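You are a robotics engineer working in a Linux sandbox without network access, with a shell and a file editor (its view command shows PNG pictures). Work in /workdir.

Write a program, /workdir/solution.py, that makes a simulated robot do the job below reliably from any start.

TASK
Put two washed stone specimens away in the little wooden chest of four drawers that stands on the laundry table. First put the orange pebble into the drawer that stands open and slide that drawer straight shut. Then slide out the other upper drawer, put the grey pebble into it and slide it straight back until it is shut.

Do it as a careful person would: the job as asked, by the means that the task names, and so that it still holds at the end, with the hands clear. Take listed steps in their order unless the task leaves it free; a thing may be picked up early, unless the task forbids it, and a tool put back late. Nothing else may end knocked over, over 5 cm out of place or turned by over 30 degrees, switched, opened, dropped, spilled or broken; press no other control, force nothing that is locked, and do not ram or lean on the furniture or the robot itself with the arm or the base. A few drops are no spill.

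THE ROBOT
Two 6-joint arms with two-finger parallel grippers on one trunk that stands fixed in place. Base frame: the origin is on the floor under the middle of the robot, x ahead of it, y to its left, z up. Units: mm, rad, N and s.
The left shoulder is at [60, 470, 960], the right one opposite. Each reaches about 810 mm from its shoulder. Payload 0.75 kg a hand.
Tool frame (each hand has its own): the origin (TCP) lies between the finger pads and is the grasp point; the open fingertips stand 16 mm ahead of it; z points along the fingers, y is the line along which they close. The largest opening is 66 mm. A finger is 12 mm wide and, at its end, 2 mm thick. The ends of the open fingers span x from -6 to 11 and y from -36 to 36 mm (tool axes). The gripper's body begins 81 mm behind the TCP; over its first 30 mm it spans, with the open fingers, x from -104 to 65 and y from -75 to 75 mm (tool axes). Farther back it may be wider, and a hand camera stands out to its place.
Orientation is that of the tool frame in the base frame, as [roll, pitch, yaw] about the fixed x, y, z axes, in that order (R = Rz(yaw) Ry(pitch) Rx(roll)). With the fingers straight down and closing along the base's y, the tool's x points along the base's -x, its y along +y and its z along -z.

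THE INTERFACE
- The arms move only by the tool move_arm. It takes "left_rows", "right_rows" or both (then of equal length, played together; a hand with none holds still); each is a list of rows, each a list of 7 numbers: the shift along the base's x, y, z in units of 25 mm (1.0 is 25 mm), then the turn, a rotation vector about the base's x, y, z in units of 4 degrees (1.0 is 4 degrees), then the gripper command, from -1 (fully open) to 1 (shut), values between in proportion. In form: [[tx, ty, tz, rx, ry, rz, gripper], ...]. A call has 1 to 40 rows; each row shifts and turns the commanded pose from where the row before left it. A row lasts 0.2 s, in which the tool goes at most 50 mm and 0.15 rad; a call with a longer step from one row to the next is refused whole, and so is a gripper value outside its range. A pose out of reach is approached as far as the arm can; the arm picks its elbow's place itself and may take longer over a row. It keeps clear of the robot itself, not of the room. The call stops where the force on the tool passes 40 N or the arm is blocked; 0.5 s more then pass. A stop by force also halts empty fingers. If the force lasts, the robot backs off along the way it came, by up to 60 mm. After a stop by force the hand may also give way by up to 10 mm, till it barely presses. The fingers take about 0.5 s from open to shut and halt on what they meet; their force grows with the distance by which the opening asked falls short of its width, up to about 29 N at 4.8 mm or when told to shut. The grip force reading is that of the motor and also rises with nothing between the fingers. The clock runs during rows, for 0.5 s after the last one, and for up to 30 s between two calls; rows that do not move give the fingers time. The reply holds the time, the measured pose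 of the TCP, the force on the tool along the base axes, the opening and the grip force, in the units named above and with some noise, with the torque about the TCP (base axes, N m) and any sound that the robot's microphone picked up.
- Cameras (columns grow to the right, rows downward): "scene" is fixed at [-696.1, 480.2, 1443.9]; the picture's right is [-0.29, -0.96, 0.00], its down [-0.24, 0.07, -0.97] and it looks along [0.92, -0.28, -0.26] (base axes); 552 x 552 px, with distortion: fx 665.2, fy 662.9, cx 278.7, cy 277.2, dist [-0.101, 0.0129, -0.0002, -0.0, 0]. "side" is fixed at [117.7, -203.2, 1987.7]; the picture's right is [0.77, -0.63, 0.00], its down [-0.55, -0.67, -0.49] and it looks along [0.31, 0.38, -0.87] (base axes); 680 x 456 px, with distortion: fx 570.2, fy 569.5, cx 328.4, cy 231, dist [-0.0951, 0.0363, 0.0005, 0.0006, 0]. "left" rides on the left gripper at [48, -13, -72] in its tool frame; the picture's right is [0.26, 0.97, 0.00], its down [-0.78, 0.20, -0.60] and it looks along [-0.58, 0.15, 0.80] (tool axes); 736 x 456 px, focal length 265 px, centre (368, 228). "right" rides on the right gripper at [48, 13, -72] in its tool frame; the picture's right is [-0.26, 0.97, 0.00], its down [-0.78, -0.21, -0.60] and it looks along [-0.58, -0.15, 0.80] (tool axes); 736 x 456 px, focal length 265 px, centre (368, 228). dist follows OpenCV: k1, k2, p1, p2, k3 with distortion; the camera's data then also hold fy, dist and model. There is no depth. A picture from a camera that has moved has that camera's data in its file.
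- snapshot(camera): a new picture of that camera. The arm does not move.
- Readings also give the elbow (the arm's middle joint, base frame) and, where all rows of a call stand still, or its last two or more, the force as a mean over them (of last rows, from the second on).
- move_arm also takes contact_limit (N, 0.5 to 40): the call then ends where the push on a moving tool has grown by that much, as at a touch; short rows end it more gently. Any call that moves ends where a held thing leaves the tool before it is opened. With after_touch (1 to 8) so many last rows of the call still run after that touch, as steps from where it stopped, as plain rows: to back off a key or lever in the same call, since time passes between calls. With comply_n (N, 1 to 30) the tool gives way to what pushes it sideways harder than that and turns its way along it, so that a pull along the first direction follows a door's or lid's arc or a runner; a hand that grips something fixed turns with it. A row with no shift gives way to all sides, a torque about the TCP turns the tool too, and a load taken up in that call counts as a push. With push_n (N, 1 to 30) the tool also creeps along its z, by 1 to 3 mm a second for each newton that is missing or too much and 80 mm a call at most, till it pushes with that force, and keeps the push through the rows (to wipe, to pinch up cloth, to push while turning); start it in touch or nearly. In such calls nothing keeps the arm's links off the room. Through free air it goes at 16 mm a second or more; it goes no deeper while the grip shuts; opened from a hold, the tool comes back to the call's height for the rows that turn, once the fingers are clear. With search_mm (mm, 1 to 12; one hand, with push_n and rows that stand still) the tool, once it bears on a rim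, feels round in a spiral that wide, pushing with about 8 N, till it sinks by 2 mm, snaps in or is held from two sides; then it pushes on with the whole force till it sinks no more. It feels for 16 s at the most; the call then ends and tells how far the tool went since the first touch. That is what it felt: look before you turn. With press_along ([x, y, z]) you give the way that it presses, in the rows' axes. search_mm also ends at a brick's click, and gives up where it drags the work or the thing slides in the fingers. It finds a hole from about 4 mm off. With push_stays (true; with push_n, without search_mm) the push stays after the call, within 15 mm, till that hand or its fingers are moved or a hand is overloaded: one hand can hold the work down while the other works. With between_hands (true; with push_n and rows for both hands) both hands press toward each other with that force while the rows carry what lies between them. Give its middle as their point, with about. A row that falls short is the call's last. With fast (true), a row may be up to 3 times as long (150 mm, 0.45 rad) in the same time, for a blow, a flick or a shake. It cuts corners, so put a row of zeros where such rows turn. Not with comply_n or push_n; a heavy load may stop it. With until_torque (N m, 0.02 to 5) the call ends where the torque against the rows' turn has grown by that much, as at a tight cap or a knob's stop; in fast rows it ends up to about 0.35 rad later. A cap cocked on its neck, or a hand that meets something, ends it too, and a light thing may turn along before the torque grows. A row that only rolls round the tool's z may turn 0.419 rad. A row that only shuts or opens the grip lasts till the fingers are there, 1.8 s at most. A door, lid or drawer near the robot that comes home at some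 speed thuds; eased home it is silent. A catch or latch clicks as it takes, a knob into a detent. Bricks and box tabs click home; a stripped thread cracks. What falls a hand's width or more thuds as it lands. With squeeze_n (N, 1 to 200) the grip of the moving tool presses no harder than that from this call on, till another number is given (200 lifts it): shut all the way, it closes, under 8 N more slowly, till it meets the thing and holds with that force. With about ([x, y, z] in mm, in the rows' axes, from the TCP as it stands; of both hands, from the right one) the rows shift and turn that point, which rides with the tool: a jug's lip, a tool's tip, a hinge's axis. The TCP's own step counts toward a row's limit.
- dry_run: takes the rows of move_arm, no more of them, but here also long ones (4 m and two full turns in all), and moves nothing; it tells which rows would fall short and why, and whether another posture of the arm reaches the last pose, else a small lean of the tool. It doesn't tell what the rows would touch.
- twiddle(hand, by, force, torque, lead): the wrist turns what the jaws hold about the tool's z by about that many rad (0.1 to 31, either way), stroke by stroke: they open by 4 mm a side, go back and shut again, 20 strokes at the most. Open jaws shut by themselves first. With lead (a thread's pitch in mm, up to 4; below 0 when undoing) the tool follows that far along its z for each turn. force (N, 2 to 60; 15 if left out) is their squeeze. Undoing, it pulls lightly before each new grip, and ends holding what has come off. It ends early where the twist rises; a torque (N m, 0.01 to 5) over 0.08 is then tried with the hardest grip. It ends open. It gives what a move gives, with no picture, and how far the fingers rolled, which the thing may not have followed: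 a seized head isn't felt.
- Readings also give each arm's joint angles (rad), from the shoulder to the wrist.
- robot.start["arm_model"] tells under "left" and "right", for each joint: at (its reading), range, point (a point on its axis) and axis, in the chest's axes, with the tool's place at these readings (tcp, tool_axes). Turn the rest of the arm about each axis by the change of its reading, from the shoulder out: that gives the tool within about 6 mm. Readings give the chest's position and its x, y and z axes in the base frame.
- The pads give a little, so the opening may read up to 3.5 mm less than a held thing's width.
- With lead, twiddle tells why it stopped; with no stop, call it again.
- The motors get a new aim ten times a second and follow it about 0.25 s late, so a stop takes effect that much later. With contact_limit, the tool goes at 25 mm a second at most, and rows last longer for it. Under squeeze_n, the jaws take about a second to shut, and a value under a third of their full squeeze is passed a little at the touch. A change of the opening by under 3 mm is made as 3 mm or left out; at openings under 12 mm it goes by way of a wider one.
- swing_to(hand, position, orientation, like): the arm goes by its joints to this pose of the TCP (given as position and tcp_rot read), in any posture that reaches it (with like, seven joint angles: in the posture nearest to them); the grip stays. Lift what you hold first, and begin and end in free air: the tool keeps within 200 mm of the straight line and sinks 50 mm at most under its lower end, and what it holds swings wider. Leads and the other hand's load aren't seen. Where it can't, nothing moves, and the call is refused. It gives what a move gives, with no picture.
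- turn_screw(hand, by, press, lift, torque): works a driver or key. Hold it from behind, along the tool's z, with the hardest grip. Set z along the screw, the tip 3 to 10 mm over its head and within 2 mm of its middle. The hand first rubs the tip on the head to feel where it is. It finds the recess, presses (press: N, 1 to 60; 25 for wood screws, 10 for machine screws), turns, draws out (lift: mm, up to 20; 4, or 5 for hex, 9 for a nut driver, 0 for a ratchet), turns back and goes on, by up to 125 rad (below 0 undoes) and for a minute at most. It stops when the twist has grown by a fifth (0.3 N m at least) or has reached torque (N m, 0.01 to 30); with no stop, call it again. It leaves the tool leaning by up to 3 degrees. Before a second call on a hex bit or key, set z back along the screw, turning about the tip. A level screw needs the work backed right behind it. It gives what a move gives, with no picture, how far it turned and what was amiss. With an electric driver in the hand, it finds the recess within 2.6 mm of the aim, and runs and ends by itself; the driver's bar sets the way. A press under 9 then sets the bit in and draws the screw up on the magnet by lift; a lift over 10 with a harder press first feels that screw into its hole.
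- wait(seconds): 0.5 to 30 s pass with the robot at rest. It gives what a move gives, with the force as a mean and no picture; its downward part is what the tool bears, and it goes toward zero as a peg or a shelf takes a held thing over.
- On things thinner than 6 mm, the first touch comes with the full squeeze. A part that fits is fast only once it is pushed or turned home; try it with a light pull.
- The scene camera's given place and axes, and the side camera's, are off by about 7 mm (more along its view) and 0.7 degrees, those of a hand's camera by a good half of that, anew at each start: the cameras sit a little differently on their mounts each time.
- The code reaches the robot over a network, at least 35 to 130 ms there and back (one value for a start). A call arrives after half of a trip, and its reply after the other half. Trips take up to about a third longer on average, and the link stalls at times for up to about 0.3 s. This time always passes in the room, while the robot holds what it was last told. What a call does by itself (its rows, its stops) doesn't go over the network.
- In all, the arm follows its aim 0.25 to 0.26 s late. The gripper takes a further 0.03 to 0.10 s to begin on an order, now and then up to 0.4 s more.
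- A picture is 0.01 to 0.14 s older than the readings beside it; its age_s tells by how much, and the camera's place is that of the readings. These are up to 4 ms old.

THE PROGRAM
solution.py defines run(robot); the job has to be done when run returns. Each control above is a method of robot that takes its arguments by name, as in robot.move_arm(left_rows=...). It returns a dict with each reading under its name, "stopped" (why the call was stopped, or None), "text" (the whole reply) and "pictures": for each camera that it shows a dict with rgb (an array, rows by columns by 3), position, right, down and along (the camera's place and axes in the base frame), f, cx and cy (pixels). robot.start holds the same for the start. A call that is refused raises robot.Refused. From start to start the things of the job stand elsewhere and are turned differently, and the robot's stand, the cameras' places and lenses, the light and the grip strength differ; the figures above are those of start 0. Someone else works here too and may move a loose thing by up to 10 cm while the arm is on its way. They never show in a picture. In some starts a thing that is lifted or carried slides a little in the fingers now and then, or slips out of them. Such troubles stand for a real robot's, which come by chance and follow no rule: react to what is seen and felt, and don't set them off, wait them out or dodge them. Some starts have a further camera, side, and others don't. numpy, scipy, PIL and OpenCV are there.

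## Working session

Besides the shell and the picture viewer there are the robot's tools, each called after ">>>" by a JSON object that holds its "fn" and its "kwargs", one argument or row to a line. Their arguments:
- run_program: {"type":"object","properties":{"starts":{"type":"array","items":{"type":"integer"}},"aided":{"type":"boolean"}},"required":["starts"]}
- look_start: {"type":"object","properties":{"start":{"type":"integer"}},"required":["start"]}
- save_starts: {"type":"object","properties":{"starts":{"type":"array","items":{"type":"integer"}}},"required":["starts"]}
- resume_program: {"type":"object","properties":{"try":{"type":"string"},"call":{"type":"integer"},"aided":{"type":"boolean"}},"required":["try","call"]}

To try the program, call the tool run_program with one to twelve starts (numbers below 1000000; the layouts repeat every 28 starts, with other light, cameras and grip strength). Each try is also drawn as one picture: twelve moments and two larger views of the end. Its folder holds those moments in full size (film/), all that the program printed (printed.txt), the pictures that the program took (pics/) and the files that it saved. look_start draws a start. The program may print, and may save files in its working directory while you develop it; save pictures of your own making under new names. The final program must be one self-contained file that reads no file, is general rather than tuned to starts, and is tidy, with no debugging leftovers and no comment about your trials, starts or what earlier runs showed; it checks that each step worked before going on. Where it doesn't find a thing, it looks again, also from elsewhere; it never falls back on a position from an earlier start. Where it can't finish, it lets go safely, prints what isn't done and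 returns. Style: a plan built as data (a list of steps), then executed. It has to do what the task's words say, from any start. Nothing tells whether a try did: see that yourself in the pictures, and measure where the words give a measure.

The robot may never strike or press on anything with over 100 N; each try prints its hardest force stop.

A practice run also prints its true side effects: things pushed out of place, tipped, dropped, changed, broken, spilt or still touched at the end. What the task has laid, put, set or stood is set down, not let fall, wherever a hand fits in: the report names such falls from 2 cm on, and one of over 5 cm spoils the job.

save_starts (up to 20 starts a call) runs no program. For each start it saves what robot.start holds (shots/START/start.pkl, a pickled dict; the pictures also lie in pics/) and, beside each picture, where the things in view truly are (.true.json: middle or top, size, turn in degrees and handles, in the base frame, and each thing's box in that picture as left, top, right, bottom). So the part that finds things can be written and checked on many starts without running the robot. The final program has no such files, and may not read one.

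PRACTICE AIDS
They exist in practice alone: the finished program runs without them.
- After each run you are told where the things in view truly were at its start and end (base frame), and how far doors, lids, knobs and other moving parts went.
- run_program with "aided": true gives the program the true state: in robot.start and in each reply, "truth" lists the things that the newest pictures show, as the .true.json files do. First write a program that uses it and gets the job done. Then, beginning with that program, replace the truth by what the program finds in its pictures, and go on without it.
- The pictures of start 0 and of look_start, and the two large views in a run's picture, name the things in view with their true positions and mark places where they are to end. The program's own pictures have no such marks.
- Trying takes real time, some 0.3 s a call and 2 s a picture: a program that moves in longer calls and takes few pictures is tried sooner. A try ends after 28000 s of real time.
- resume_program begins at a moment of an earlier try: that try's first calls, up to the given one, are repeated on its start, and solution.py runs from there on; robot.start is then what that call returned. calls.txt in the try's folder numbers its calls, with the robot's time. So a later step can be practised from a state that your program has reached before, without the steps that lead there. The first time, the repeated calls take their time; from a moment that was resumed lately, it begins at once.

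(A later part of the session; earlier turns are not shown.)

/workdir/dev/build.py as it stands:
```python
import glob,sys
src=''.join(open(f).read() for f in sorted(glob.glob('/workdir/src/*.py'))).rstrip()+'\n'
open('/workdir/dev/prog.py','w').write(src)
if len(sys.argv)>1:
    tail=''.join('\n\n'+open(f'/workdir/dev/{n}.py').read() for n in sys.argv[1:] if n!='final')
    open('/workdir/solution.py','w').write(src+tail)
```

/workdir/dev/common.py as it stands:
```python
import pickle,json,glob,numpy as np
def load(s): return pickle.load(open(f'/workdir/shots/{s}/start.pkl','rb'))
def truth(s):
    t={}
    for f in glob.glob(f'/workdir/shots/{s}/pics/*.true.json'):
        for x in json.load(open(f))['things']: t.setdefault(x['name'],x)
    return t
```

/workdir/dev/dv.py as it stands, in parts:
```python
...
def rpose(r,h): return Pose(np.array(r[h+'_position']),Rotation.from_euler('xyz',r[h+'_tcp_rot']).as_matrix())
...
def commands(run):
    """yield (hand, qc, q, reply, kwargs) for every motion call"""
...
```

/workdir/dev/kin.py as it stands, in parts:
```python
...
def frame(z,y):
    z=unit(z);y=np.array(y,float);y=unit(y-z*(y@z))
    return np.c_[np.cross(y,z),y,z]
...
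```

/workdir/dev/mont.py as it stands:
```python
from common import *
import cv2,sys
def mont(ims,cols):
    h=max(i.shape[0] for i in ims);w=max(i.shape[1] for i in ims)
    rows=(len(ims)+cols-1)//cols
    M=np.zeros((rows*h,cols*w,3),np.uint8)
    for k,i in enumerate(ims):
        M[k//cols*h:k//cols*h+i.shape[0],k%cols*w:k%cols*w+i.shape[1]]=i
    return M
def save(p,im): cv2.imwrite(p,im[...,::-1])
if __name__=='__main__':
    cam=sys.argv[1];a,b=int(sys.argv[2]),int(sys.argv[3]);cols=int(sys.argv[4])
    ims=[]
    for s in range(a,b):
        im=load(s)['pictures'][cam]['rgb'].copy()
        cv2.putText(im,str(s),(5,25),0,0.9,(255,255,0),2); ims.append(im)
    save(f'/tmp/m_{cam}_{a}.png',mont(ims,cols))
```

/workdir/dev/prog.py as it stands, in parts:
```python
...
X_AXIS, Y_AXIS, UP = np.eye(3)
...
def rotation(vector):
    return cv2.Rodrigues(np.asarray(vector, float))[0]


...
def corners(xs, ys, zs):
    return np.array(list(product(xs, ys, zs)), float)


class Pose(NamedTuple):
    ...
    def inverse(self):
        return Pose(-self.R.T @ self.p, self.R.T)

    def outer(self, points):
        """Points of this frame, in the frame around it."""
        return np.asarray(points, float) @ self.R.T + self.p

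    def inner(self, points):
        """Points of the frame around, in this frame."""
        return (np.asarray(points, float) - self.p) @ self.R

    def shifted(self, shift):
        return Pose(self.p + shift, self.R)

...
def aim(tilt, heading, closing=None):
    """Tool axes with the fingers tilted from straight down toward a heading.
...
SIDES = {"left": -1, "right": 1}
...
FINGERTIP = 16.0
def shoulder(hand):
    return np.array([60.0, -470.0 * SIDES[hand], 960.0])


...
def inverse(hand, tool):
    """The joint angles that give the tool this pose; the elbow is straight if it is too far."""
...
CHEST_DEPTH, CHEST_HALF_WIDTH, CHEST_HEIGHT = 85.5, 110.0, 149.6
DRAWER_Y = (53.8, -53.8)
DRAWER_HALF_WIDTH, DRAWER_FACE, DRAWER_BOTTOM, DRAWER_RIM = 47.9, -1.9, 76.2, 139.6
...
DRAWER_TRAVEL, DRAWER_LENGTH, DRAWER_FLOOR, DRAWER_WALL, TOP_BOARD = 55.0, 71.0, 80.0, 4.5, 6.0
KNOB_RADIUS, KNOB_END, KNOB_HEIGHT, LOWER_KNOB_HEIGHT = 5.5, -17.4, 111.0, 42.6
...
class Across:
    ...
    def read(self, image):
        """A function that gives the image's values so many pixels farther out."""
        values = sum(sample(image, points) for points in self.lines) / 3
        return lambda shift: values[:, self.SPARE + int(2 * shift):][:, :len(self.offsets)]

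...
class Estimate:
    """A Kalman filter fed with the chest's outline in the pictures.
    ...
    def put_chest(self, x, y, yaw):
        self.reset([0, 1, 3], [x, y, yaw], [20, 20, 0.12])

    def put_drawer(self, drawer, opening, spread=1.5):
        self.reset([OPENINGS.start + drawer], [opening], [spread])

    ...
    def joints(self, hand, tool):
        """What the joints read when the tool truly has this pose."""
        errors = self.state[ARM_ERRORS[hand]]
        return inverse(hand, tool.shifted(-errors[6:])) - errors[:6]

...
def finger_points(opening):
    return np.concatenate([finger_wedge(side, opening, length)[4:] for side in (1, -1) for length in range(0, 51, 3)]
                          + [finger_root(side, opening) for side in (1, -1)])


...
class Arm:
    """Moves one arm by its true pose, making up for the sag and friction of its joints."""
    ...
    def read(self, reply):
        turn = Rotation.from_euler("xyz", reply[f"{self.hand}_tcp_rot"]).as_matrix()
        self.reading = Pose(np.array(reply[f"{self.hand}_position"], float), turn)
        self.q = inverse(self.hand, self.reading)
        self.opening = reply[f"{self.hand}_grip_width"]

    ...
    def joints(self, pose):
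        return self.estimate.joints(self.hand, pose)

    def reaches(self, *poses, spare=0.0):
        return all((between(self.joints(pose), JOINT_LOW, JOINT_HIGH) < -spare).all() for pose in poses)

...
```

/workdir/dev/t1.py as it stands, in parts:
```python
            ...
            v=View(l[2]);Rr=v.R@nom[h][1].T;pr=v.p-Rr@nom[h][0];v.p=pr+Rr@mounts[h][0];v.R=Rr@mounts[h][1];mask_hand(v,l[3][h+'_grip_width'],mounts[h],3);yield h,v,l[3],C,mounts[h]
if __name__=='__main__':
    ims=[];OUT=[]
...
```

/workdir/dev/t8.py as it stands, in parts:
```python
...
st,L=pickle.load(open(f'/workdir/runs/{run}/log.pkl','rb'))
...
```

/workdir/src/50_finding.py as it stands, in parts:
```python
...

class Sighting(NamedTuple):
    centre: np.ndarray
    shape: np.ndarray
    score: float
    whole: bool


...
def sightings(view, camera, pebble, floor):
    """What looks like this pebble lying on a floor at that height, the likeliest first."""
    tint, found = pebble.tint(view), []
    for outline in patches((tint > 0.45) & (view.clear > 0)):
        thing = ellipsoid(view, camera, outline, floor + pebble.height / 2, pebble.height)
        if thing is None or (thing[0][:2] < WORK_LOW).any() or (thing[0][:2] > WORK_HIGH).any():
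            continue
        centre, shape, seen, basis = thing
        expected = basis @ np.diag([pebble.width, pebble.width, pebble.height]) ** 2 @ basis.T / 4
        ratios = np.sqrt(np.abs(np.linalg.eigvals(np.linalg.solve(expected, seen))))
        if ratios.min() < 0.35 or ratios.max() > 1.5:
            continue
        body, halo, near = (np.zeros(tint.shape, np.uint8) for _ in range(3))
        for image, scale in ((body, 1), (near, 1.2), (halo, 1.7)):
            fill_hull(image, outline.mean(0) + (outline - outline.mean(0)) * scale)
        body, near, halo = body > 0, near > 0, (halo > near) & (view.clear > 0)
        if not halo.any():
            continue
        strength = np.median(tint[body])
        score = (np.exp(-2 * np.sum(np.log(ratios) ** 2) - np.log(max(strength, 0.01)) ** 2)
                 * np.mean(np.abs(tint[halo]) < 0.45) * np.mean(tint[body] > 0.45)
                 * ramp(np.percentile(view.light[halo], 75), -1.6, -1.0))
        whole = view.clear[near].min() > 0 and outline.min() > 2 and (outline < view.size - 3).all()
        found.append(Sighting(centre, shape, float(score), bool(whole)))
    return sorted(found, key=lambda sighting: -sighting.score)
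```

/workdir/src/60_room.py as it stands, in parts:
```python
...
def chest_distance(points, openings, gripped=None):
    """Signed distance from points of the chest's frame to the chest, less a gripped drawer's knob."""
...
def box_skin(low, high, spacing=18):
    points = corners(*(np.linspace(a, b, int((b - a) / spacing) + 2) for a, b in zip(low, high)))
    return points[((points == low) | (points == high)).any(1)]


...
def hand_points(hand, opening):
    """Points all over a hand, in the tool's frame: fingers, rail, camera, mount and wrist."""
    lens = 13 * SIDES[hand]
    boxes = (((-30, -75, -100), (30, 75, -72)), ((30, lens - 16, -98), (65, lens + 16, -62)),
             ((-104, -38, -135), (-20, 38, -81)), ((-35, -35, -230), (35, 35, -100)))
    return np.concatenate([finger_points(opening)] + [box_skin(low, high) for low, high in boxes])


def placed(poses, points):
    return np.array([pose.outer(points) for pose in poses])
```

View /workdir/dev/out.png

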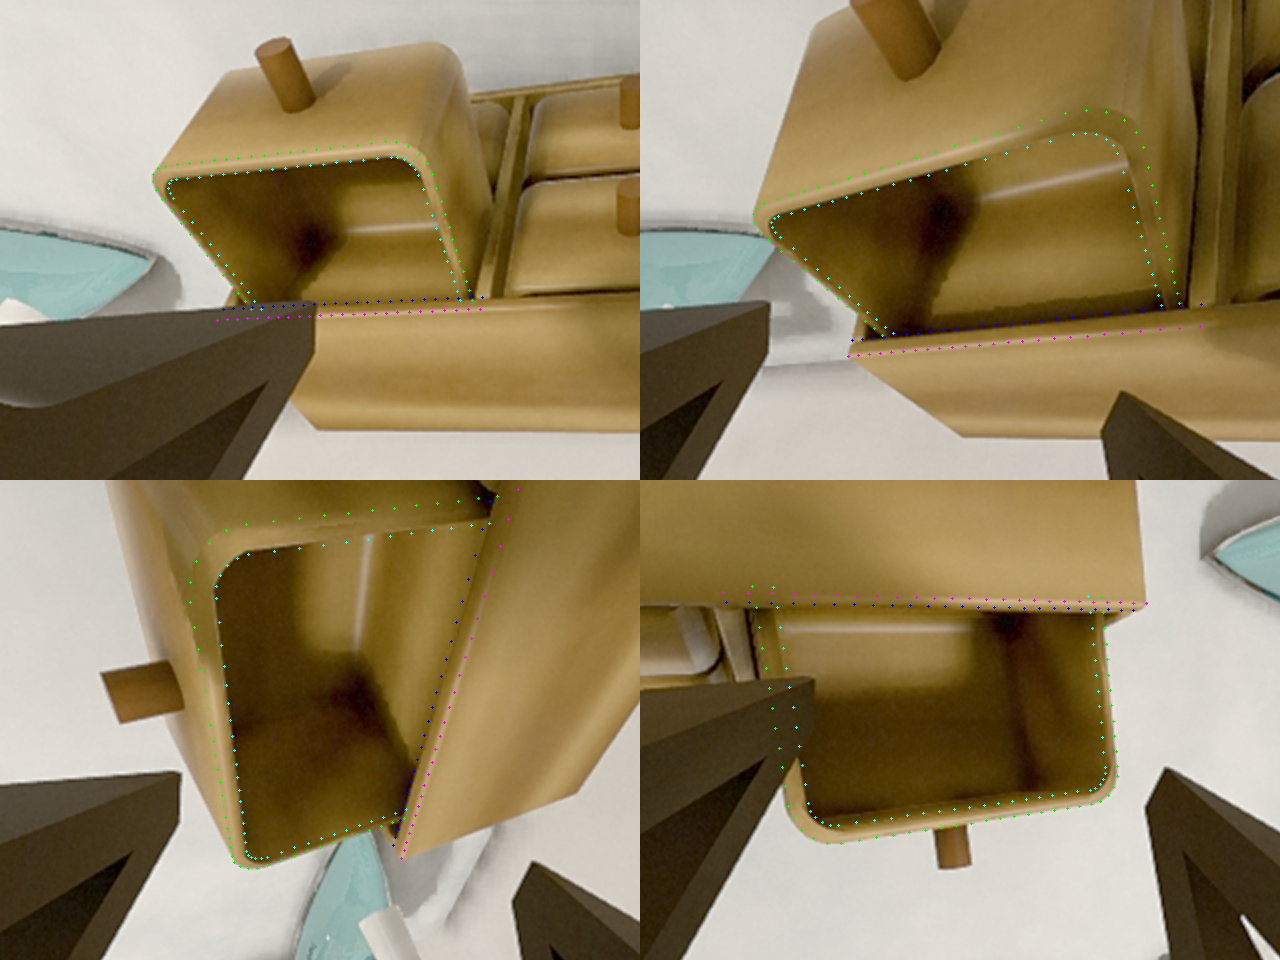

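```bash
cd /workdir
python3 - <<'E'
import sys;sys.path.insert(0,'dev')
from common import *
for s in range(28):
    t=truth(s);d=load(s)
    g=lambda k:[round(v) for v in t[k]['centre'][:2]] if k in t and 'centre' in t[k] else None
    print(s,g('little chest'),'ag',g('agate pebble'),t['agate pebble'].get('turn'),'gr',g('granite pebble'),[ (k[:6],g(k)) for k in t if not any(w in k for w in('chest','pebble','fuse','dial'))],np.round(d['left_position']),np.round(d['right_position']))
print(truth(0)['agate pebble'],truth(0)['granite pebble'],truth(0)['little chest'])
E
```

```text
0 [613, 120] ag [370, 155] None gr [395, 313] [('spray ', [350, -403]), ('spray ', [350, -440]), ('iron', [650, -300])] [ 271.  228. 1228.] [ 300. -470. 1159.]
1 None ag [369, 18] None gr [358, 186] [('spray ', [350, -453]), ('spray ', [350, -490]), ('iron', [650, -350])] [ 300.  471. 1158.] [ 301. -471. 1158.]
2 None ag [428, 90] None gr [282, 307] [('spray ', [350, -403]), ('spray ', [350, -440]), ('laundr', [416, 332]), ('mussel', [421, -128]), ('iron', [650, -300])] [ 300.  470. 1158.] [ 300. -470. 1158.]
3 None ag [387, 4] None gr [362, 232] [('spray ', [350, -403]), ('spray ', [350, -440]), ('mussel', [372, -128]), ('iron', [650, -300])] [ 300.  470. 1158.] [ 301. -470. 1159.]
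4 [613, 170] ag [304, -62] None gr [336, 302] [('spray ', [350, -353]), ('spray ', [350, -390]), ('mussel', [489, -149])] [ 302.  291. 1228.] [ 300. -470. 1159.]
5 None ag [271, -139] None gr [325, 302] [('spray ', [350, -453]), ('spray ', [350, -490]), ('mussel', [391, -178]), ('iron', [650, -350])] [ 300.  470. 1159.] [ 300. -471. 1158.]
6 [613, 170] ag [276, 73] None gr [439, 293] [('spray ', [350, -353]), ('spray ', [350, -390])] [ 268.  233. 1228.] [ 300. -470. 1158.]
7 None ag [510, -97] None gr [401, 330] [('spray ', [350, -403]), ('spray ', [350, -440]), ('laundr', [416, 332]), ('mussel', [489, -190]), ('iron', [650, -300])] [ 300.  470. 1158.] [ 301. -470. 1158.]
8 None ag [441, -20] None gr [356, 67] [('spray ', [350, -453]), ('spray ', [350, -490]), ('mussel', [489, -219]), ('iron', [650, -350])] [ 301.  470. 1158.] [ 300. -470. 1158.]
9 None ag [395, 56] None gr [436, 220] [('spray ', [400, -403]), ('spray ', [400, -440]), ('laundr', [466, 332])] [ 301.  470. 1158.] [ 300. -470. 1159.]
10 [613, 120] ag [366, -41] None gr [423, 448] [('spray ', [350, -403]), ('spray ', [350, -440]), ('laundr', [416, 332]), ('iron', [650, -300])] [ 302.  290. 1227.] [ 301. -470. 1158.]
11 None ag [326, 27] None gr [531, 367] [('spray ', [350, -453]), ('spray ', [350, -490]), ('iron', [650, -350])] [ 300.  469. 1158.] [ 301. -471. 1158.]
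12 None ag [448, 46] None gr [421, 336] [('spray ', [350, -403]), ('spray ', [350, -440]), ('iron', [650, -300])] [ 300.  470. 1158.] [ 300. -470. 1159.]
13 None ag [361, -184] None gr [541, 250] [('spray ', [400, -303]), ('spray ', [400, -340]), ('laundr', [466, 432]), ('mussel', [539, -185])] [ 301.  470. 1158.] [ 300. -470. 1159.]
14 None ag [289, -184] None gr [443, 167] [('spray ', [350, -453]), ('spray ', [350, -490]), ('mussel', [439, -178]), ('iron', [650, -350])] [ 300.  470. 1158.] [ 300. -471. 1158.]
15 None ag [475, -195] None gr [336, -23] [('spray ', [350, -453]), ('spray ', [350, -490]), ('mussel', [489, -319]), ('laundr', [416, 282]), ('iron', [650, -350])] [ 300.  470. 1158.] [ 300. -470. 1159.]
16 [613, 170] ag [270, -66] None gr [342, 200] [('spray ', [350, -353]), ('spray ', [350, -390])] [ 264.  236. 1228.] [ 301. -470. 1158.]
17 None ag [403, -55] None gr [315, 186] [('spray ', [350, -453]), ('spray ', [350, -490]), ('iron', [650, -350])] [ 300.  470. 1158.] [ 300. -471. 1158.]
18 [613, 170] ag [457, -50] None gr [484, 213] [('spray ', [350, -390]), ('mussel', [489, -262])] [ 274.  225. 1228.] [ 300. -470. 1159.]
19 None ag [463, -144] None gr [431, 149] [('spray ', [400, -403]), ('spray ', [400, -440]), ('laundr', [466, 332]), ('mussel', [539, -200])] [ 300.  470. 1158.] [ 300. -471. 1158.]
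20 None ag [327, -164] None gr [488, 226] [('spray ', [350, -453]), ('spray ', [350, -490]), ('mussel', [441, -178]), ('laundr', [416, 282]), ('iron', [650, -350])] [ 300.  470. 1158.] [ 300. -471. 1158.]
21 None ag [365, 9] None gr [450, 123] [('spray ', [400, -503]), ('spray ', [400, -540])] [ 300.  470. 1158.] [ 300. -470. 1158.]
22 [613, 120] ag [397, -7] None gr [454, 157] [('spray ', [350, -403]), ('spray ', [350, -440]), ('iron', [650, -300])] [ 275.  224. 1227.] [ 301. -470. 1158.]
23 None ag [340, -31] None gr [313, 263] [('spray ', [350, -453]), ('spray ', [350, -490]), ('mussel', [425, -178]), ('laundr', [416, 282]), ('iron', [650, -350])] [ 300.  470. 1158.] [ 300. -471. 1158.]
24 [613, 170] ag [506, 114] None gr [316, 309] [('spray ', [350, -353]), ('spray ', [350, -390])] [ 278.  221. 1226.] [ 300. -471. 1158.]
25 None ag [416, 35] None gr [498, 339] [('spray ', [350, -453]), ('spray ', [350, -490]), ('iron', [650, -350])] [ 300.  470. 1158.] [ 300. -471. 1159.]
26 None ag [368, -41] None gr [369, 173] [('spray ', [350, -453]), ('spray ', [350, -490]), ('iron', [650, -350])] [ 300.  470. 1158.] [ 301. -471. 1158.]
27 None ag [272, -86] None gr [272, 237] [('spray ', [350, -453]), ('spray ', [350, -490]), ('mussel', [359, -178]), ('iron', [650, -350])] [ 300.  470. 1158.] [ 301. -471. 1158.]
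{'name': 'agate pebble', 'centre': [370.0, 155.0, 910.0], 'size': [37.0, 32.0, 20.0], 'yaw': 155.0, 'tilt': 0, 'foot_top_z': [900.0, 920.0], 'box': [309, 298, 327, 313]} {'name': 'granite pebble', 'centre': [395.0, 313.0, 915.0], 'size': [36.0, 35.0, 29.0], 'yaw': -36.0, 'tilt': 0, 'foot_top_z': [900.0, 929.0], 'box': [273, 236, 290, 252]} {'name': 'little chest', 'centre': [613.0, 120.0, 975.0], 'size': [220.0, 85.0, 150.0], 'yaw': -90.0, 'tilt': 0, 'foot_top_z': [900.0, 1050.0], 'box': [368, 169, 482, 299]}
```

```bash
cd /workdir && cat > src/80_planning.py <<'E'
# ------------------------------------------------------------------------------------- planning

PEBBLE_HOLD = np.array([1.5, 0.0, 10.0])
KNOB_HOLD, KNOB_MIDDLE = np.array([3.3, 0.0, 12.6]), -10.0
PRESSING_TIP = np.array([11.0, 0.0, FINGERTIP])
PEBBLE_OPENING, KNOB_OPENING, RELEASE_PLAY = 58.0, 34.0, 7.0


def holding(point, place, axes):
    """The pose with these axes that has a point of the tool at a place."""
    return Pose(place - axes @ point, axes)


def backed(pose, distance):
    return pose.shifted(-distance * pose.R[:, 2])


def plan_grasp(arm, stone):
    """The most upright pose that takes a lying pebble by a narrow side, or None."""
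    points, bearing, options = hand_points(arm.hand, PEBBLE_OPENING), arm.bearing(stone.centre), []
    for tilt, swerve, twist in product(np.radians(range(0, 56, 5)), np.radians(range(-60, 61, 20)),
                                       np.radians(range(-180, 180, 15))):
        axes = aim(tilt, bearing + swerve, bearing + swerve + np.pi / 2 + twist)
        closing = axes[:, 1]
        width = stone.width(closing)
        askew = np.linalg.norm(np.cross(closing, stone.shape @ closing)) / (width / 2) ** 2
        cost = width + 12 * tilt + 40 * abs(closing[2]) + 25 * askew + abs(swerve + twist) + 0.3 * abs(swerve)
        options.append((cost, axes))
    for _, axes in sorted(options, key=lambda option: option[0]):
        pose = holding(PEBBLE_HOLD, stone.centre, axes)
        if arm.reaches(pose, backed(pose, 80), pose.shifted(15 * UP), spare=0.06):
            way = placed([backed(pose, distance) for distance in (0, 25, 50, 80)], points)
            fingertips = points[:, 2] > 0
            heights = way[..., 2] - arm.estimate.table
            if (chest_clearance(arm.estimate, way).min() > 8 and heights[:, fingertips].min() > -1.5
                    and heights[:, ~fingertips].min() > 4):
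                return pose
    return None


def descent(arm, axes, load, drawer):
    """Poses that take a held pebble as far down an open drawer as there is room, and its fall from there."""
    chest, openings = arm.estimate.chest, arm.estimate.openings
    hand = hand_points(arm.hand, load.width(Y_AXIS) + RELEASE_PLAY)
    points = (np.r_[load.points(), hand[hand[:, 2] > -105]] - load.centre) @ axes.T @ chest.R
    underside = load.width(axes[2]) / 2
    lowest = DRAWER_FLOOR + max(underside, -points[:, 2].min())
    middle = np.array([DRAWER_FACE - openings[drawer] + DRAWER_WALL, 2 * DRAWER_Y[drawer]]) / 2
    sideways = corners(np.linspace(-3, 3, 5), np.linspace(-3, 3, 5), [0])
    centre, path, fall = np.r_[middle, CHEST_HEIGHT + 25], [], np.inf
    for height in np.linspace(centre[2], lowest, 26):
        options = np.r_[centre[:2], height] + sideways
        near = points[points[:, 2] + height < CHEST_HEIGHT + 10]
        moved = np.maximum(options[:, None] + near, [-np.inf, -np.inf, DRAWER_FLOOR + 8])
        room = chest_distance(moved, openings).min(1, initial=7)
        best = np.argmax(room - 0.03 * np.linalg.norm(options[:, :2] - middle, axis=1))
        centre = options[best]
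        pose = holding(load.centre, chest.outer(centre), axes)
        if room[best] < 2.5 or not arm.reaches(pose, spare=0.03):
            break
        path.append(pose)
        fall = height - underside - DRAWER_FLOOR
    return path, fall


def plan_descent(arm, load, drawer):
    """The way into a drawer with the least fall, and that fall."""
    chest = arm.estimate.chest
    above = chest.outer([-arm.estimate.openings[drawer] / 2, DRAWER_Y[drawer], CHEST_HEIGHT + 25])
    yaw, options = np.arctan2(chest.R[1, 0], chest.R[0, 0]), [(np.inf, [], np.inf)]
    toward = arm.bearing(above) - yaw
    for share, twist in product((0, 0.3, 0.6, 1), (0, 0.2, -0.2, 0.4, -0.4)):
        for tilt in np.radians(range(0, 66, 3)):
            axes = aim(tilt, yaw + share * toward, yaw + np.pi / 2 + twist)
            if arm.reaches(holding(load.centre, above, axes), spare=0.05):
                path, fall = descent(arm, axes, load, drawer)
                options.append((fall + 5 * tilt + 3 * abs(twist), path, fall))
                break
    return min(options, key=lambda option: option[0])[1:]


def knob_pose(chest, drawer, opening, axes):
    """The tool's pose that holds a knob; axes are the tool's in the chest's frame."""
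    return chest @ holding(KNOB_HOLD, np.array([KNOB_MIDDLE - opening, DRAWER_Y[drawer], KNOB_HEIGHT]), axes)


def plan_knob(arm, drawer):
    """Tool axes, in the chest's frame, that reach a knob over all of its way, or None."""
    for roll, dip in product(np.radians([0, 15, 30, 45, 60]), np.radians([35, 45])):
        axes = rotation(X_AXIS * roll * SIDES[arm.hand]) @ aim(np.pi / 2 - dip, 0)
        ends = [knob_pose(arm.estimate.chest, drawer, opening, axes) for opening in (-12, DRAWER_TRAVEL + 50)]
        if arm.reaches(*ends, spare=0.08):
            return axes
    return None


def plan_press(arm, chest):
    """A pose that has the fingertips on the chest's top, with the elbow well bent, or None."""
    options = []
    for x, y, tilt in product((35, 25, 15), (55, 70, 85), np.radians(range(30, 76, 5))):
        spot = chest.outer([x, -y * SIDES[arm.hand], CHEST_HEIGHT])
        pose = holding(PRESSING_TIP, spot, aim(tilt, arm.bearing(spot)))
        if arm.reaches(pose, pose.shifted(20 * UP), spare=0.05):
            stretch = max(0, 1.0 - arm.joints(pose)[2])
            options.append((3 * stretch + tilt + (y - x) / 80, pose))
    return min(options, key=lambda option: option[0])[1] if options else None
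E
python3 - <<'E'
import re
p='/workdir/src/60_room.py';s=open(p).read()
s+='''def chest_clearance(estimate, points, gripped=None):
    return chest_distance(estimate.chest.inner(points), estimate.openings, gripped).min(-1)


'''
open(p,'w').write(s)
p='/workdir/src/50_finding.py';s=open(p).read()
s=s.replace('''class Sighting(NamedTuple):
    centre: np.ndarray
    shape: np.ndarray
    score: float
    whole: bool
''','''class Stone(NamedTuple):
    """A pebble as an ellipsoid: its centre, and its squared half axes as a matrix."""
    centre: np.ndarray
    shape: np.ndarray

    def width(self, direction):
        return 2 * np.sqrt(direction @ self.shape @ direction)

    def points(self):
        directions = box_skin(-np.ones(3), np.ones(3), 0.7)
        directions /= np.linalg.norm(directions, axis=1, keepdims=True)
        return self.centre + directions @ np.linalg.cholesky(self.shape).T

    def inside(self, pose):
        return Stone(pose.inner(self.centre), pose.R.T @ self.shape @ pose.R)


class Sighting(NamedTuple):
    stone: Stone
    score: float
    whole: bool
''').replace("Sighting(centre, shape, float(score), bool(whole))","Sighting(Stone(centre, shape), float(score), bool(whole))")
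open(p,'w').write(s)
E
python3 dev/build.py && cat > dev/lay.py <<'E'
from dv import *
def layout(s):
    t=truth(s);sp=t['spray bottle']['centre'] if 'spray bottle' in t else [x for k,x in t.items() if k.startswith('spray')][-1]['centre']
    ch=np.array([sp[0]+263-42.5,min(x['centre'][1] for k,x in t.items() if k.startswith('spray'))+560])
    def stone(k):
        x=t[k];R=rotation(UP*np.radians(x['yaw']));return Stone(np.array(x['centre']),R@np.diag(np.array(x['size'])/2)**2@R.T)
    return ch,stone('agate pebble'),stone('granite pebble')
def world(s):
    class R: start=load(s)
    E=Estimate();arms={h:Arm(R,h,E) for h in SIDES};ch,a,g=layout(s);E.put_chest(*ch,0);return E,arms,a,g
tilt=lambda P:np.degrees(np.arccos(-P.R[2,2]))
if __name__=='__main__':
  from multiprocessing import Pool
  def f(s):
    E,arms,a,g=world(s);out=f'{s:2d} {E.chest.p[:2]}';t=time.time()
    for st,dr in((a,1),(g,0)):
        E.put_drawer(dr,55);E.put_drawer(1-dr,0);out+=' |'
        for h,A in arms.items():
            P=plan_grasp(A,st);L=st.inside(P) if P else Stone(PEBBLE_HOLD,np.diag([18.5,16,10])**2)
            path,fall=plan_descent(A,L,dr)
            k=plan_knob(A,dr)
            out+=f' {h[0]}: '+(f'g{tilt(P):2.0f}' if P else 'g--')+(f' t{tilt(path[0]):2.0f} f{fall:4.1f}' if path else ' t-- f----')+(' k+' if k is not None else ' k-')
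    P=plan_press(arms['right'],E.chest)
    return out+(f' press {tilt(P):.0f} q2 {arms["right"].joints(P)[2]:.2f} {E.chest.inner(P.outer(PRESSING_TIP))[:2]}' if P else ' none')+f' {time.time()-t:.0f}s'
  with Pool(4) as p:
    for l in p.map(f,range(28)): print(l)
E
cd dev && nproc && OMP_NUM_THREADS=1 python3 lay.py
```

```text
2
 0 [570.5 120. ] | l: g 0 t36 f29.2 k+ r: g35 t60 f52.8 k+ | l: g 0 t18 f19.1 k+ r: g-- t-- f---- k- press 70 q2 1.00 [ 15. -85.] 2s
 1 [570.5  70. ] | l: g 0 t42 f35.3 k+ r: g10 t51 f41.8 k+ | l: g 0 t27 f22.2 k+ r: g45 t-- f---- k- press 70 q2 0.99 [ 35. -55.] 2s
 2 [570.5 120. ] | l: g10 t36 f29.7 k+ r: g30 t60 f51.6 k+ | l: g 0 t18 f19.1 k+ r: g-- t-- f---- k- press 70 q2 1.00 [ 15. -85.] 3s
 3 [570.5 120. ] | l: g 5 t36 f33.1 k+ r: g10 t60 f45.8 k+ | l: g 0 t18 f19.1 k+ r: g-- t-- f---- k- press 70 q2 1.00 [ 15. -85.] 2s
 4 [570.5 170. ] | l: g10 t27 f23.4 k+ r: g 0 t-- f---- k- | l: g 0 t12 f16.0 k+ r: g-- t-- f---- k- press 75 q2 0.70 [ 25. -85.] 2s
 5 [570.5  70. ] | l: g20 t42 f37.1 k+ r: g 0 t51 f41.1 k+ | l: g 0 t27 f22.2 k+ r: g-- t-- f---- k- press 70 q2 0.99 [ 35. -55.] 3s
 6 [570.5 170. ] | l: g 0 t27 f23.1 k+ r: g10 t-- f---- k- | l: g 0 t12 f16.0 k+ r: g-- t-- f---- k- press 75 q2 0.70 [ 25. -85.] 3s
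 7 [570.5 120. ] | l: g50 t36 f33.7 k+ r: g10 t60 f48.9 k+ | l: g 0 t18 f19.1 k+ r: g-- t-- f---- k- press 70 q2 1.00 [ 15. -85.] 3s
 8 [570.5  70. ] | l: g25 t42 f37.0 k+ r: g10 t51 f41.5 k+ | l: g 0 t27 f22.2 k+ r: g15 t-- f---- k- press 70 q2 0.99 [ 35. -55.] 3s
 9 [620.5 120. ] | l: g 0 t48 f34.9 k+ r: g15 t-- f---- k- | l: g 0 t30 f22.2 k+ r: g-- t-- f---- k- press 75 q2 0.67 [ 25. -85.] 2s
10 [570.5 120. ] | l: g10 t36 f33.3 k+ r: g 0 t60 f44.6 k+ | l: g 0 t18 f19.1 k+ r: g-- t-- f---- k- press 70 q2 1.00 [ 15. -85.] 3s
11 [570.5  70. ] | l: g 0 t42 f35.3 k+ r: g 5 t57 f45.1 k+ | l: g 0 t27 f22.2 k+ r: g-- t-- f---- k- press 70 q2 0.99 [ 35. -55.] 3s
12 [570.5 120. ] | l: g35 t33 f30.8 k+ r: g30 t60 f51.7 k+ | l: g 0 t18 f19.1 k+ r: g-- t-- f---- k- press 70 q2 1.00 [ 15. -85.] 3s
13 [620.5 220. ] | l: g45 t30 f26.8 k+ r: g 0 t-- f---- k- | l: g40 t18 f19.1 k+ r: g-- t-- f---- k- none 3s
14 [570.5  70. ] | l: g35 t42 f37.9 k+ r: g 0 t51 f41.1 k+ | l: g 0 t27 f22.2 k+ r: g50 t-- f---- k- press 70 q2 0.99 [ 35. -55.] 3s
15 [570.5  70. ] | l: g-- t42 f35.3 k+ r: g 0 t51 f41.1 k+ | l: g 5 t27 f22.3 k+ r: g 0 t-- f---- k- press 70 q2 0.99 [ 35. -55.] 3s
16 [570.5 170. ] | l: g15 t27 f23.5 k+ r: g 0 t-- f---- k- | l: g 0 t12 f16.0 k+ r: g45 t-- f---- k- press 75 q2 0.70 [ 25. -85.] 2s
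17 [570.5  70. ] | l: g20 t42 f36.5 k+ r: g 0 t51 f41.1 k+ | l: g 0 t27 f22.2 k+ r: g40 t-- f---- k- press 70 q2 0.99 [ 35. -55.] 2s
18 [570.5 170. ] | l: g25 t27 f27.1 k+ r: g15 t-- f---- k- | l: g40 t12 f15.8 k+ r: g-- t-- f---- k- press 75 q2 0.70 [ 25. -85.] 3s
19 [620.5 120. ] | l: g50 t45 f41.0 k+ r: g 0 t-- f---- k- | l: g 0 t30 f22.2 k+ r: g45 t-- f---- k- press 75 q2 0.67 [ 25. -85.] 2s
20 [570.5  70. ] | l: g45 t42 f37.9 k+ r: g 0 t51 f41.1 k+ | l: g 5 t27 f22.1 k+ r: g-- t-- f---- k- press 70 q2 0.99 [ 35. -55.] 3s
21 [620.5  20. ] | l: g 5 t63 f47.1 k+ r: g 5 t54 f41.2 k+ | l: g 0 t42 f31.5 k+ r: g40 t-- f---- k- press 70 q2 1.00 [ 25. -55.] 2s
22 [570.5 120. ] | l: g10 t36 f33.3 k+ r: g10 t60 f48.8 k+ | l: g 5 t18 f19.1 k+ r: g50 t-- f---- k- press 70 q2 1.00 [ 15. -85.] 3s
23 [570.5  70. ] | l: g15 t42 f36.3 k+ r: g 0 t51 f41.0 k+ | l: g 0 t27 f22.2 k+ r: g-- t-- f---- k- press 70 q2 0.99 [ 35. -55.] 2s
24 [570.5 170. ] | l: g45 t27 f23.4 k+ r: g-- t-- f---- k- | l: g 0 t12 f16.0 k+ r: g-- t-- f---- k- press 75 q2 0.70 [ 25. -85.] 2s
25 [570.5  70. ] | l: g 5 t42 f35.0 k+ r: g20 t51 f42.6 k+ | l: g 0 t27 f22.2 k+ r: g-- t-- f---- k- press 70 q2 0.99 [ 35. -55.] 1s
26 [570.5  70. ] | l: g25 t42 f37.0 k+ r: g 0 t51 f41.1 k+ | l: g 0 t27 f22.2 k+ r: g40 t-- f---- k- press 70 q2 0.99 [ 35. -55.] 1s
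27 [570.5  70. ] | l: g15 t42 f36.3 k+ r: g 0 t51 f41.1 k+ | l: g 0 t27 f22.2 k+ r: g50 t-- f---- k- press 70 q2 0.99 [ 35. -55.] 1s
```

```bash
cd /workdir/dev && cat > t9.py <<'E'
from lay import *
from scipy.optimize import differential_evolution as de
def run(a):
    s,dr,h,flip=a
    E,arms,ag,g=world(s);A=arms[h];E.put_drawer(dr,55);E.put_drawer(1-dr,0)
    L=Stone(PEBBLE_HOLD,np.diag([18.5,16,10] if dr==1 else [18,17.5,14.5])**2)
    hp=hand_points(h,L.width(Y_AXIS)+7);pts=np.r_[L.points(),hp[hp[:,2]>-105]];ch=E.chest
    def ev(v):
        R=rotation([v[3],v[4],0])@aim(0,v[5]+flip*np.pi);P=holding(L.centre,ch.outer(v[:3]+[0,DRAWER_Y[dr],0]),R)
        w=ch.inner(P.outer(pts));w[:,2]=np.maximum(w[:,2],88);d=chest_distance(w,E.openings)
        q=A.joints(P);wr=P.p-200*R[:,2]-shoulder(h)
        fall=v[2]-L.width(R[2])/2-80
        return fall,d.min(),np.linalg.norm(wr),P,pts[d.argmin()],q
    def c(v):
        f,d,r,P,_,q=ev(v);return max(f,0)+8*max(0,2.5-d)+3*max(0,r-598)
    r=de(c,[(-45,5),(-35,35),(85,150),(-1.1,1.1),(-1.1,1.1),(-1.2,1.2)],maxiter=120,popsize=10,seed=0,polish=False)
    f,d,rr,P,pt,q=ev(r.x)
    z=P.R[:,2];y=P.R[:,1]
    return f'{a} {ch.p[:2]} fall {f:.1f} d {d:.1f} r {rr:.0f} c {r.x[:3]} tilt {tilt(P):.0f} head {np.degrees(np.arctan2(z[1],z[0])):.0f} bearing {np.degrees(A.bearing(P.p)):.0f} closing {np.degrees(np.arctan2(y[1],y[0])):.0f} q {q}'
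from multiprocessing import Pool
with Pool(2) as p:
    for l in p.map(run,[(s,dr,h,fl) for s,dr,h in((4,0,'left'),(0,0,'left'),(1,0,'left'),(21,0,'left'),(0,1,'left'),(1,1,'left'),(9,1,'left'),(21,1,'left'),(21,1,'right')) for fl in(0,1)]): print(l)
E
OMP_NUM_THREADS=1 python3 t9.py
```

```text
(4, 0, 'left', 0) [570.5 170. ] fall -3.6 d 1.2 r 405 c [-11.6 -18.1  93.7] tilt 72 head -53 bearing -27 closing 90 q [ 0.3  0.3  1.9  1.9  0.6 -0.8]
(4, 0, 'left', 1) [570.5 170. ] fall 0.6 d -0.2 r 489 c [ -2.8 -11.8  96.4] tilt 36 head -32 bearing -27 closing -99 q [ 0.4  0.3  1.5  0.1  0.7 -2.8]
(0, 0, 'left', 0) [570.5 120. ] fall 0.1 d 0.5 r 532 c [-6.9 19.4 97.2] tilt 65 head 34 bearing -30 closing 88 q [ 0.8  0.6  1.2 -1.2  1.3  0.7]
(0, 0, 'left', 1) [570.5 120. ] fall -5.3 d -0.2 r 572 c [-5.6 14.4 92. ] tilt 73 head 47 bearing -30 closing -109 q [ 0.9  0.9  0.9 -1.3  1.6 -2.8]
(1, 0, 'left', 0) [570.5  70. ] fall -3.9 d 1.7 r 585 c [-7.5 15.3 93.5] tilt 74 head 40 bearing -34 closing 89 q [ 0.9  1.   0.7 -1.3  1.6  0.4]
(1, 0, 'left', 1) [570.5  70. ] fall -2.6 d -0.4 r 553 c [-2.2 20.  94.7] tilt 71 head 31 bearing -33 closing -100 q [ 0.9  0.8  1.  -1.3  1.4 -2.6]
(21, 0, 'left', 0) [620.5  20. ] fall -4.2 d 1.7 r 495 c [ -8.6 -15.3  93.2] tilt 75 head -44 bearing -36 closing 90 q [ 0.6  0.6  1.4  2.4  0.3 -1.1]
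(21, 0, 'left', 1) [620.5  20. ] fall -2.0 d -0.7 r 529 c [-10.  -21.4  94.9] tilt 60 head -43 bearing -37 closing -92 q [ 0.6  0.6  1.2  0.4  0.3 -2.6]
(0, 1, 'left', 0) [570.5 120. ] fall -0.8 d -0.6 r 597 c [-4.3 19.9 95.3] tilt 67 head 29 bearing -38 closing 91 q [ 1.   1.   0.5 -1.2  1.5  0.6]
(0, 1, 'left', 1) [570.5 120. ] fall 0.0 d 0.1 r 461 c [ -0.1 -11.8  96. ] tilt 77 head -38 bearing -39 closing -92 q [ 0.7  0.5  1.6 -3.1  0.3  1.2]
(1, 1, 'left', 0) [570.5  70. ] fall -0.7 d 1.6 r 583 c [-17.2 -18.9  92.6] tilt 40 head -48 bearing -44 closing 90 q [0.7 0.8 0.8 0.1 0.9 0.8]
(1, 1, 'left', 1) [570.5  70. ] fall -5.6 d -0.9 r 510 c [ -0.2 -13.2  90. ] tilt 72 head -29 bearing -43 closing -62 q [ 0.8  0.6  1.3 -1.7  0.3  0.1]
(9, 1, 'left', 0) [620.5 120. ] fall -2.1 d 1.6 r 499 c [ -7.1 -14.5  93.8] tilt 75 head -39 bearing -37 closing 90 q [ 0.6  0.6  1.4  2.8  0.2 -1.6]
(9, 1, 'left', 1) [620.5 120. ] fall -0.0 d -0.1 r 556 c [ -0.5 -15.   95.3] tilt 53 head -29 bearing -37 closing -94 q [ 0.7  0.7  1.  -0.3  0.5 -2.1]
(21, 1, 'left', 0) [620.5  20. ] fall -0.4 d 0.3 r 562 c [ -6.8 -13.9  95.6] tilt 76 head -38 bearing -43 closing 86 q [ 0.8  0.8  1.  -1.4  0.1  2.6]
(21, 1, 'left', 1) [620.5  20. ] fall -3.7 d -0.2 r 567 c [ -4.2 -14.3  91.9] tilt 73 head -45 bearing -43 closing -67 q [ 0.7  0.9  0.9  0.4  0.1 -2.1]
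(21, 1, 'right', 0) [620.5  20. ] fall -1.5 d 1.7 r 519 c [-8.1 15.  94.4] tilt 75 head 43 bearing 39 closing 90 q [ 0.7  0.7  1.3  2.5  0.1 -1.2]
(21, 1, 'right', 1) [620.5  20. ] fall -4.8 d -0.8 r 529 c [-12.3   7.2  90.7] tilt 68 head 25 bearing 39 closing -115 q [ 0.8  0.7  1.2 -1.3  0.3 -0.4]
```

```bash
cd /workdir/dev && python3 - <<'E'
s=open('t9.py').read()
s=s.replace("f,d,r,P,_,q=ev(v);return max(f,0)+8*max(0,2.5-d)+3*max(0,r-598)","f,d,r,P,_,q=ev(v);return max(f,0)+8*max(0,2.5-d)+3*max(0,r-598)+8*thru(P)")
s=s.replace("    def c(v):","""    fp=finger_points(L.width(Y_AXIS)+7)
    def thru(P):
        x,y,z=ch.inner(P.outer(fp)).T;out=np.maximum(np.abs(y-DRAWER_Y[dr])-43.4,-52.4-x)
        return max(0,np.minimum(out,139.6-z).max())
    def c(v):""")
open('t9.py','w').write(s)
E
OMP_NUM_THREADS=1 python3 t9.py
```

```text
(4, 0, 'left', 0) [570.5 170. ] fall 9.9 d 2.5 r 598 c [-30.5   1.6 104.4] tilt 2 head 72 bearing -27 closing 90 q [ 0.5  0.8  0.5 -0.   1.8  0.5]
(4, 0, 'left', 1) [570.5 170. ] fall 9.7 d 2.5 r 596 c [-27.3  -1.6 104.2] tilt 2 head -90 bearing -27 closing -90 q [ 0.5  0.7  0.6  0.   1.8 -2.7]
(0, 0, 'left', 0) [570.5 120. ] fall 12.5 d 2.5 r 598 c [-25.9  -1.  107.1] tilt 9 head -9 bearing -31 closing 92 q [ 0.6  0.8  0.5 -0.1  1.7  0.6]
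(0, 0, 'left', 1) [570.5 120. ] fall 12.9 d 2.5 r 598 c [-19.5  -4.5 107.5] tilt 9 head -35 bearing -32 closing -89 q [ 0.5  0.8  0.5  0.   1.7 -2.6]
(1, 0, 'left', 0) [570.5  70. ] fall 16.3 d 2.5 r 598 c [-18.8  -7.4 111.2] tilt 18 head -23 bearing -36 closing 83 q [ 0.6  0.8  0.5 -0.1  1.5  0.5]
(1, 0, 'left', 1) [570.5  70. ] fall 17.4 d 2.5 r 597 c [-17.5  -7.7 112.3] tilt 18 head -23 bearing -36 closing -97 q [ 0.6  0.8  0.5 -0.1  1.5 -2.6]
(21, 0, 'left', 0) [620.5  20. ] fall 28.4 d 2.5 r 598 c [ -8.8 -10.3 124.5] tilt 42 head -17 bearing -37 closing 77 q [ 0.7  0.8  0.5 -0.3  1.1  0.5]
(21, 0, 'left', 1) [620.5  20. ] fall 30.8 d 2.5 r 598 c [-15.1 -13.8 126.8] tilt 39 head -24 bearing -37 closing -103 q [ 0.7  0.8  0.5 -0.2  1.1 -2.6]
(0, 1, 'left', 0) [570.5 120. ] fall 23.2 d 2.5 r 598 c [ -7.2  -6.5 116.3] tilt 33 head -11 bearing -39 closing 80 q [ 0.8  0.8  0.5 -0.3  1.3  0.6]
(0, 1, 'left', 1) [570.5 120. ] fall 24.1 d 2.5 r 598 c [ -9.6 -11.  116.8] tilt 31 head -21 bearing -40 closing -102 q [ 0.8  0.8  0.5 -0.2  1.3 -2.6]
(1, 1, 'left', 0) [570.5  70. ] fall 30.3 d 2.5 r 598 c [-10.2 -10.6 124.8] tilt 42 head -21 bearing -43 closing 73 q [ 0.8  0.8  0.5 -0.3  1.1  0.6]
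(1, 1, 'left', 1) [570.5  70. ] fall 32.0 d 2.6 r 598 c [-11.1 -14.7 126.3] tilt 41 head -25 bearing -43 closing -108 q [ 0.8  0.8  0.5 -0.3  1.1 -2.5]
(9, 1, 'left', 0) [620.5 120. ] fall 30.4 d 2.5 r 598 c [ -9.4 -11.2 124.9] tilt 42 head -22 bearing -37 closing 72 q [ 0.7  0.8  0.5 -0.2  1.1  0.5]
(9, 1, 'left', 1) [620.5 120. ] fall 32.0 d 2.5 r 598 c [-11.6 -14.4 126.3] tilt 41 head -25 bearing -37 closing -108 q [ 0.7  0.8  0.5 -0.2  1.1 -2.7]
(21, 1, 'left', 0) [620.5  20. ] fall 44.1 d 2.5 r 598 c [-18.9 -13.6 140.9] tilt 60 head -39 bearing -44 closing 54 q [ 0.8  0.9  0.5 -0.2  0.7  0.3]
(21, 1, 'left', 1) [620.5  20. ] fall 45.2 d 2.7 r 598 c [-23.7 -14.2 141.8] tilt 58 head -40 bearing -44 closing -127 q [ 0.8  0.9  0.5 -0.1  0.7 -2.9]
(21, 1, 'right', 0) [620.5  20. ] fall 34.8 d 2.5 r 598 c [-13.6  12.6 130. ] tilt 48 head 26 bearing 39 closing 111 q [ 0.8  0.8  0.5 -0.3  1.   0.5]
(21, 1, 'right', 1) [620.5  20. ] fall 36.7 d 2.5 r 598 c [-17.4  14.2 131.8] tilt 47 head 24 bearing 40 closing -72 q [ 0.8  0.8  0.5 -0.3  1.  -2.6]
```

```bash
cd /workdir/dev && python3 - <<'E'
from dv import *
d=load(0);print(d['arm_model']['left'])
import glob
for run in sorted(glob.glob('/workdir/runs/*/log.pkl')):
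    try:
        st,L=pickle.load(open(run,'rb'))
        q=[(inverse(h,rpose(r,h))[2],h) for n,k,r in L for h in SIDES if isinstance(r,dict) and h+'_position' in r]
        print(run,min(q))
    except Exception as e: print(run,e)
for run in ('009_start2','009_start5'):
    for h,qc,q,r,k in commands(run):
        if qc[2]<0.62: print(run,h,np.round(qc,3).tolist(),np.round((qc-q)*1000))
E
```

```text
{'at': [0.85259, 0.0548, 0.0, 0.90844, 0.00192, 2.18742, 0.85102], 'range': [[-3.05433, 3.05433], [-1.81514, 1.22173], [0.0, 0.0], [0.03491, 3.10669], [-3.05433, 3.05433], [-1.8326, 2.19911], [-3.05433, 3.05433]], 'point': [[60.0, 470.0, -48.0], [60.0, 470.0, 0.0], [60.0, 470.0, 0.0], [109.9, 412.8, 296.3], [218.0, 289.2, 410.4], [272.0, 227.4, 467.5], [271.3, 228.0, 362.8]], 'axis': [[0.0, 0.0, -1.0], [0.753, 0.658, 0.0], [0.0, 0.0, 0.0], [0.753, 0.658, 0.0], [-0.5403, 0.6183, -0.5708], [0.7537, 0.6572, -0.0015], [0.0072, -0.0059, 1.0]], 'slides': [False, False, False, False, False, False, False], 'tcp': [270.7, 228.5, 267.8], 'tool_axes': [[-1.0, 0.0019, 0.0064], [0.002, 1.0, 0.0059], [-0.0064, 0.0059, -1.0]]}
/workdir/runs/004_start0/log.pkl (np.float64(0.33068320312732025), 'left')
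/workdir/runs/005_start1/log.pkl too many values to unpack (expected 3)
/workdir/runs/006_start21/log.pkl too many values to unpack (expected 3)
/workdir/runs/006_start29/log.pkl too many values to unpack (expected 3)
/workdir/runs/006_start8/log.pkl too many values to unpack (expected 3)
/workdir/runs/007_start0/log.pkl Ran out of input
/workdir/runs/007_start29/log.pkl Ran out of input
/workdir/runs/007_start9/log.pkl Ran out of input
/workdir/runs/008_start0/log.pkl (np.float64(0.5027042112051362), 'right')
/workdir/runs/008_start29/log.pkl (np.float64(0.5697462577614135), 'right')
/workdir/runs/008_start3/log.pkl (np.float64(0.5116230621391404), 'right')
/workdir/runs/009_start2/log.pkl (np.float64(0.5306196147410224), 'right')
/workdir/runs/009_start29/log.pkl (np.float64(0.38771390584441234), 'left')
/workdir/runs/009_start3/log.pkl (np.float64(0.5053459988036603), 'right')
/workdir/runs/009_start5/log.pkl (np.float64(0.28083449984138903), 'left')
009_start2 right [0.936, 0.409, 0.574, -0.123, 1.456, 0.163] [  2.  -9.  -5.  -2. -11.   2.]
009_start2 right [0.762, 0.93, 0.484, -0.042, 0.417, 0.029] [ -2.   7. -47.  -0.  18.  -3.]
009_start2 right [0.769, 0.926, 0.554, -0.034, 0.365, 0.024] [ 3. -8.  1.  3.  2. -4.]
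009_start2 right [0.769, 0.919, 0.599, -0.038, 0.325, 0.028] [ 2. -3. 13.  8.  5.  3.]
009_start5 left [0.902, 0.942, 0.449, -0.771, 1.198, 0.998] [-15.  17. -57.   8.  18. -31.]
009_start5 left [0.895, 0.936, 0.589, -0.819, 1.104, 1.098] [-19.  33.   6.  18.  -1.  -6.]
009_start5 left [0.888, 0.964, 0.523, -0.798, 1.121, 1.065] [-22.  26.  11.  16.  -9.  -6.]
009_start5 left [0.888, 1.065, 0.208, -0.732, 1.275, 0.899] [-14.  24. -79.   8.  27. -33.]
009_start5 left [0.888, 1.065, 0.208, -0.732, 1.275, 0.899] [-16.  29. -92.  14.  33. -39.]
009_start5 right [0.834, 0.518, 0.611, -0.089, 1.308, 0.128] [ 1. -9. -6. -0. -6.  4.]
```

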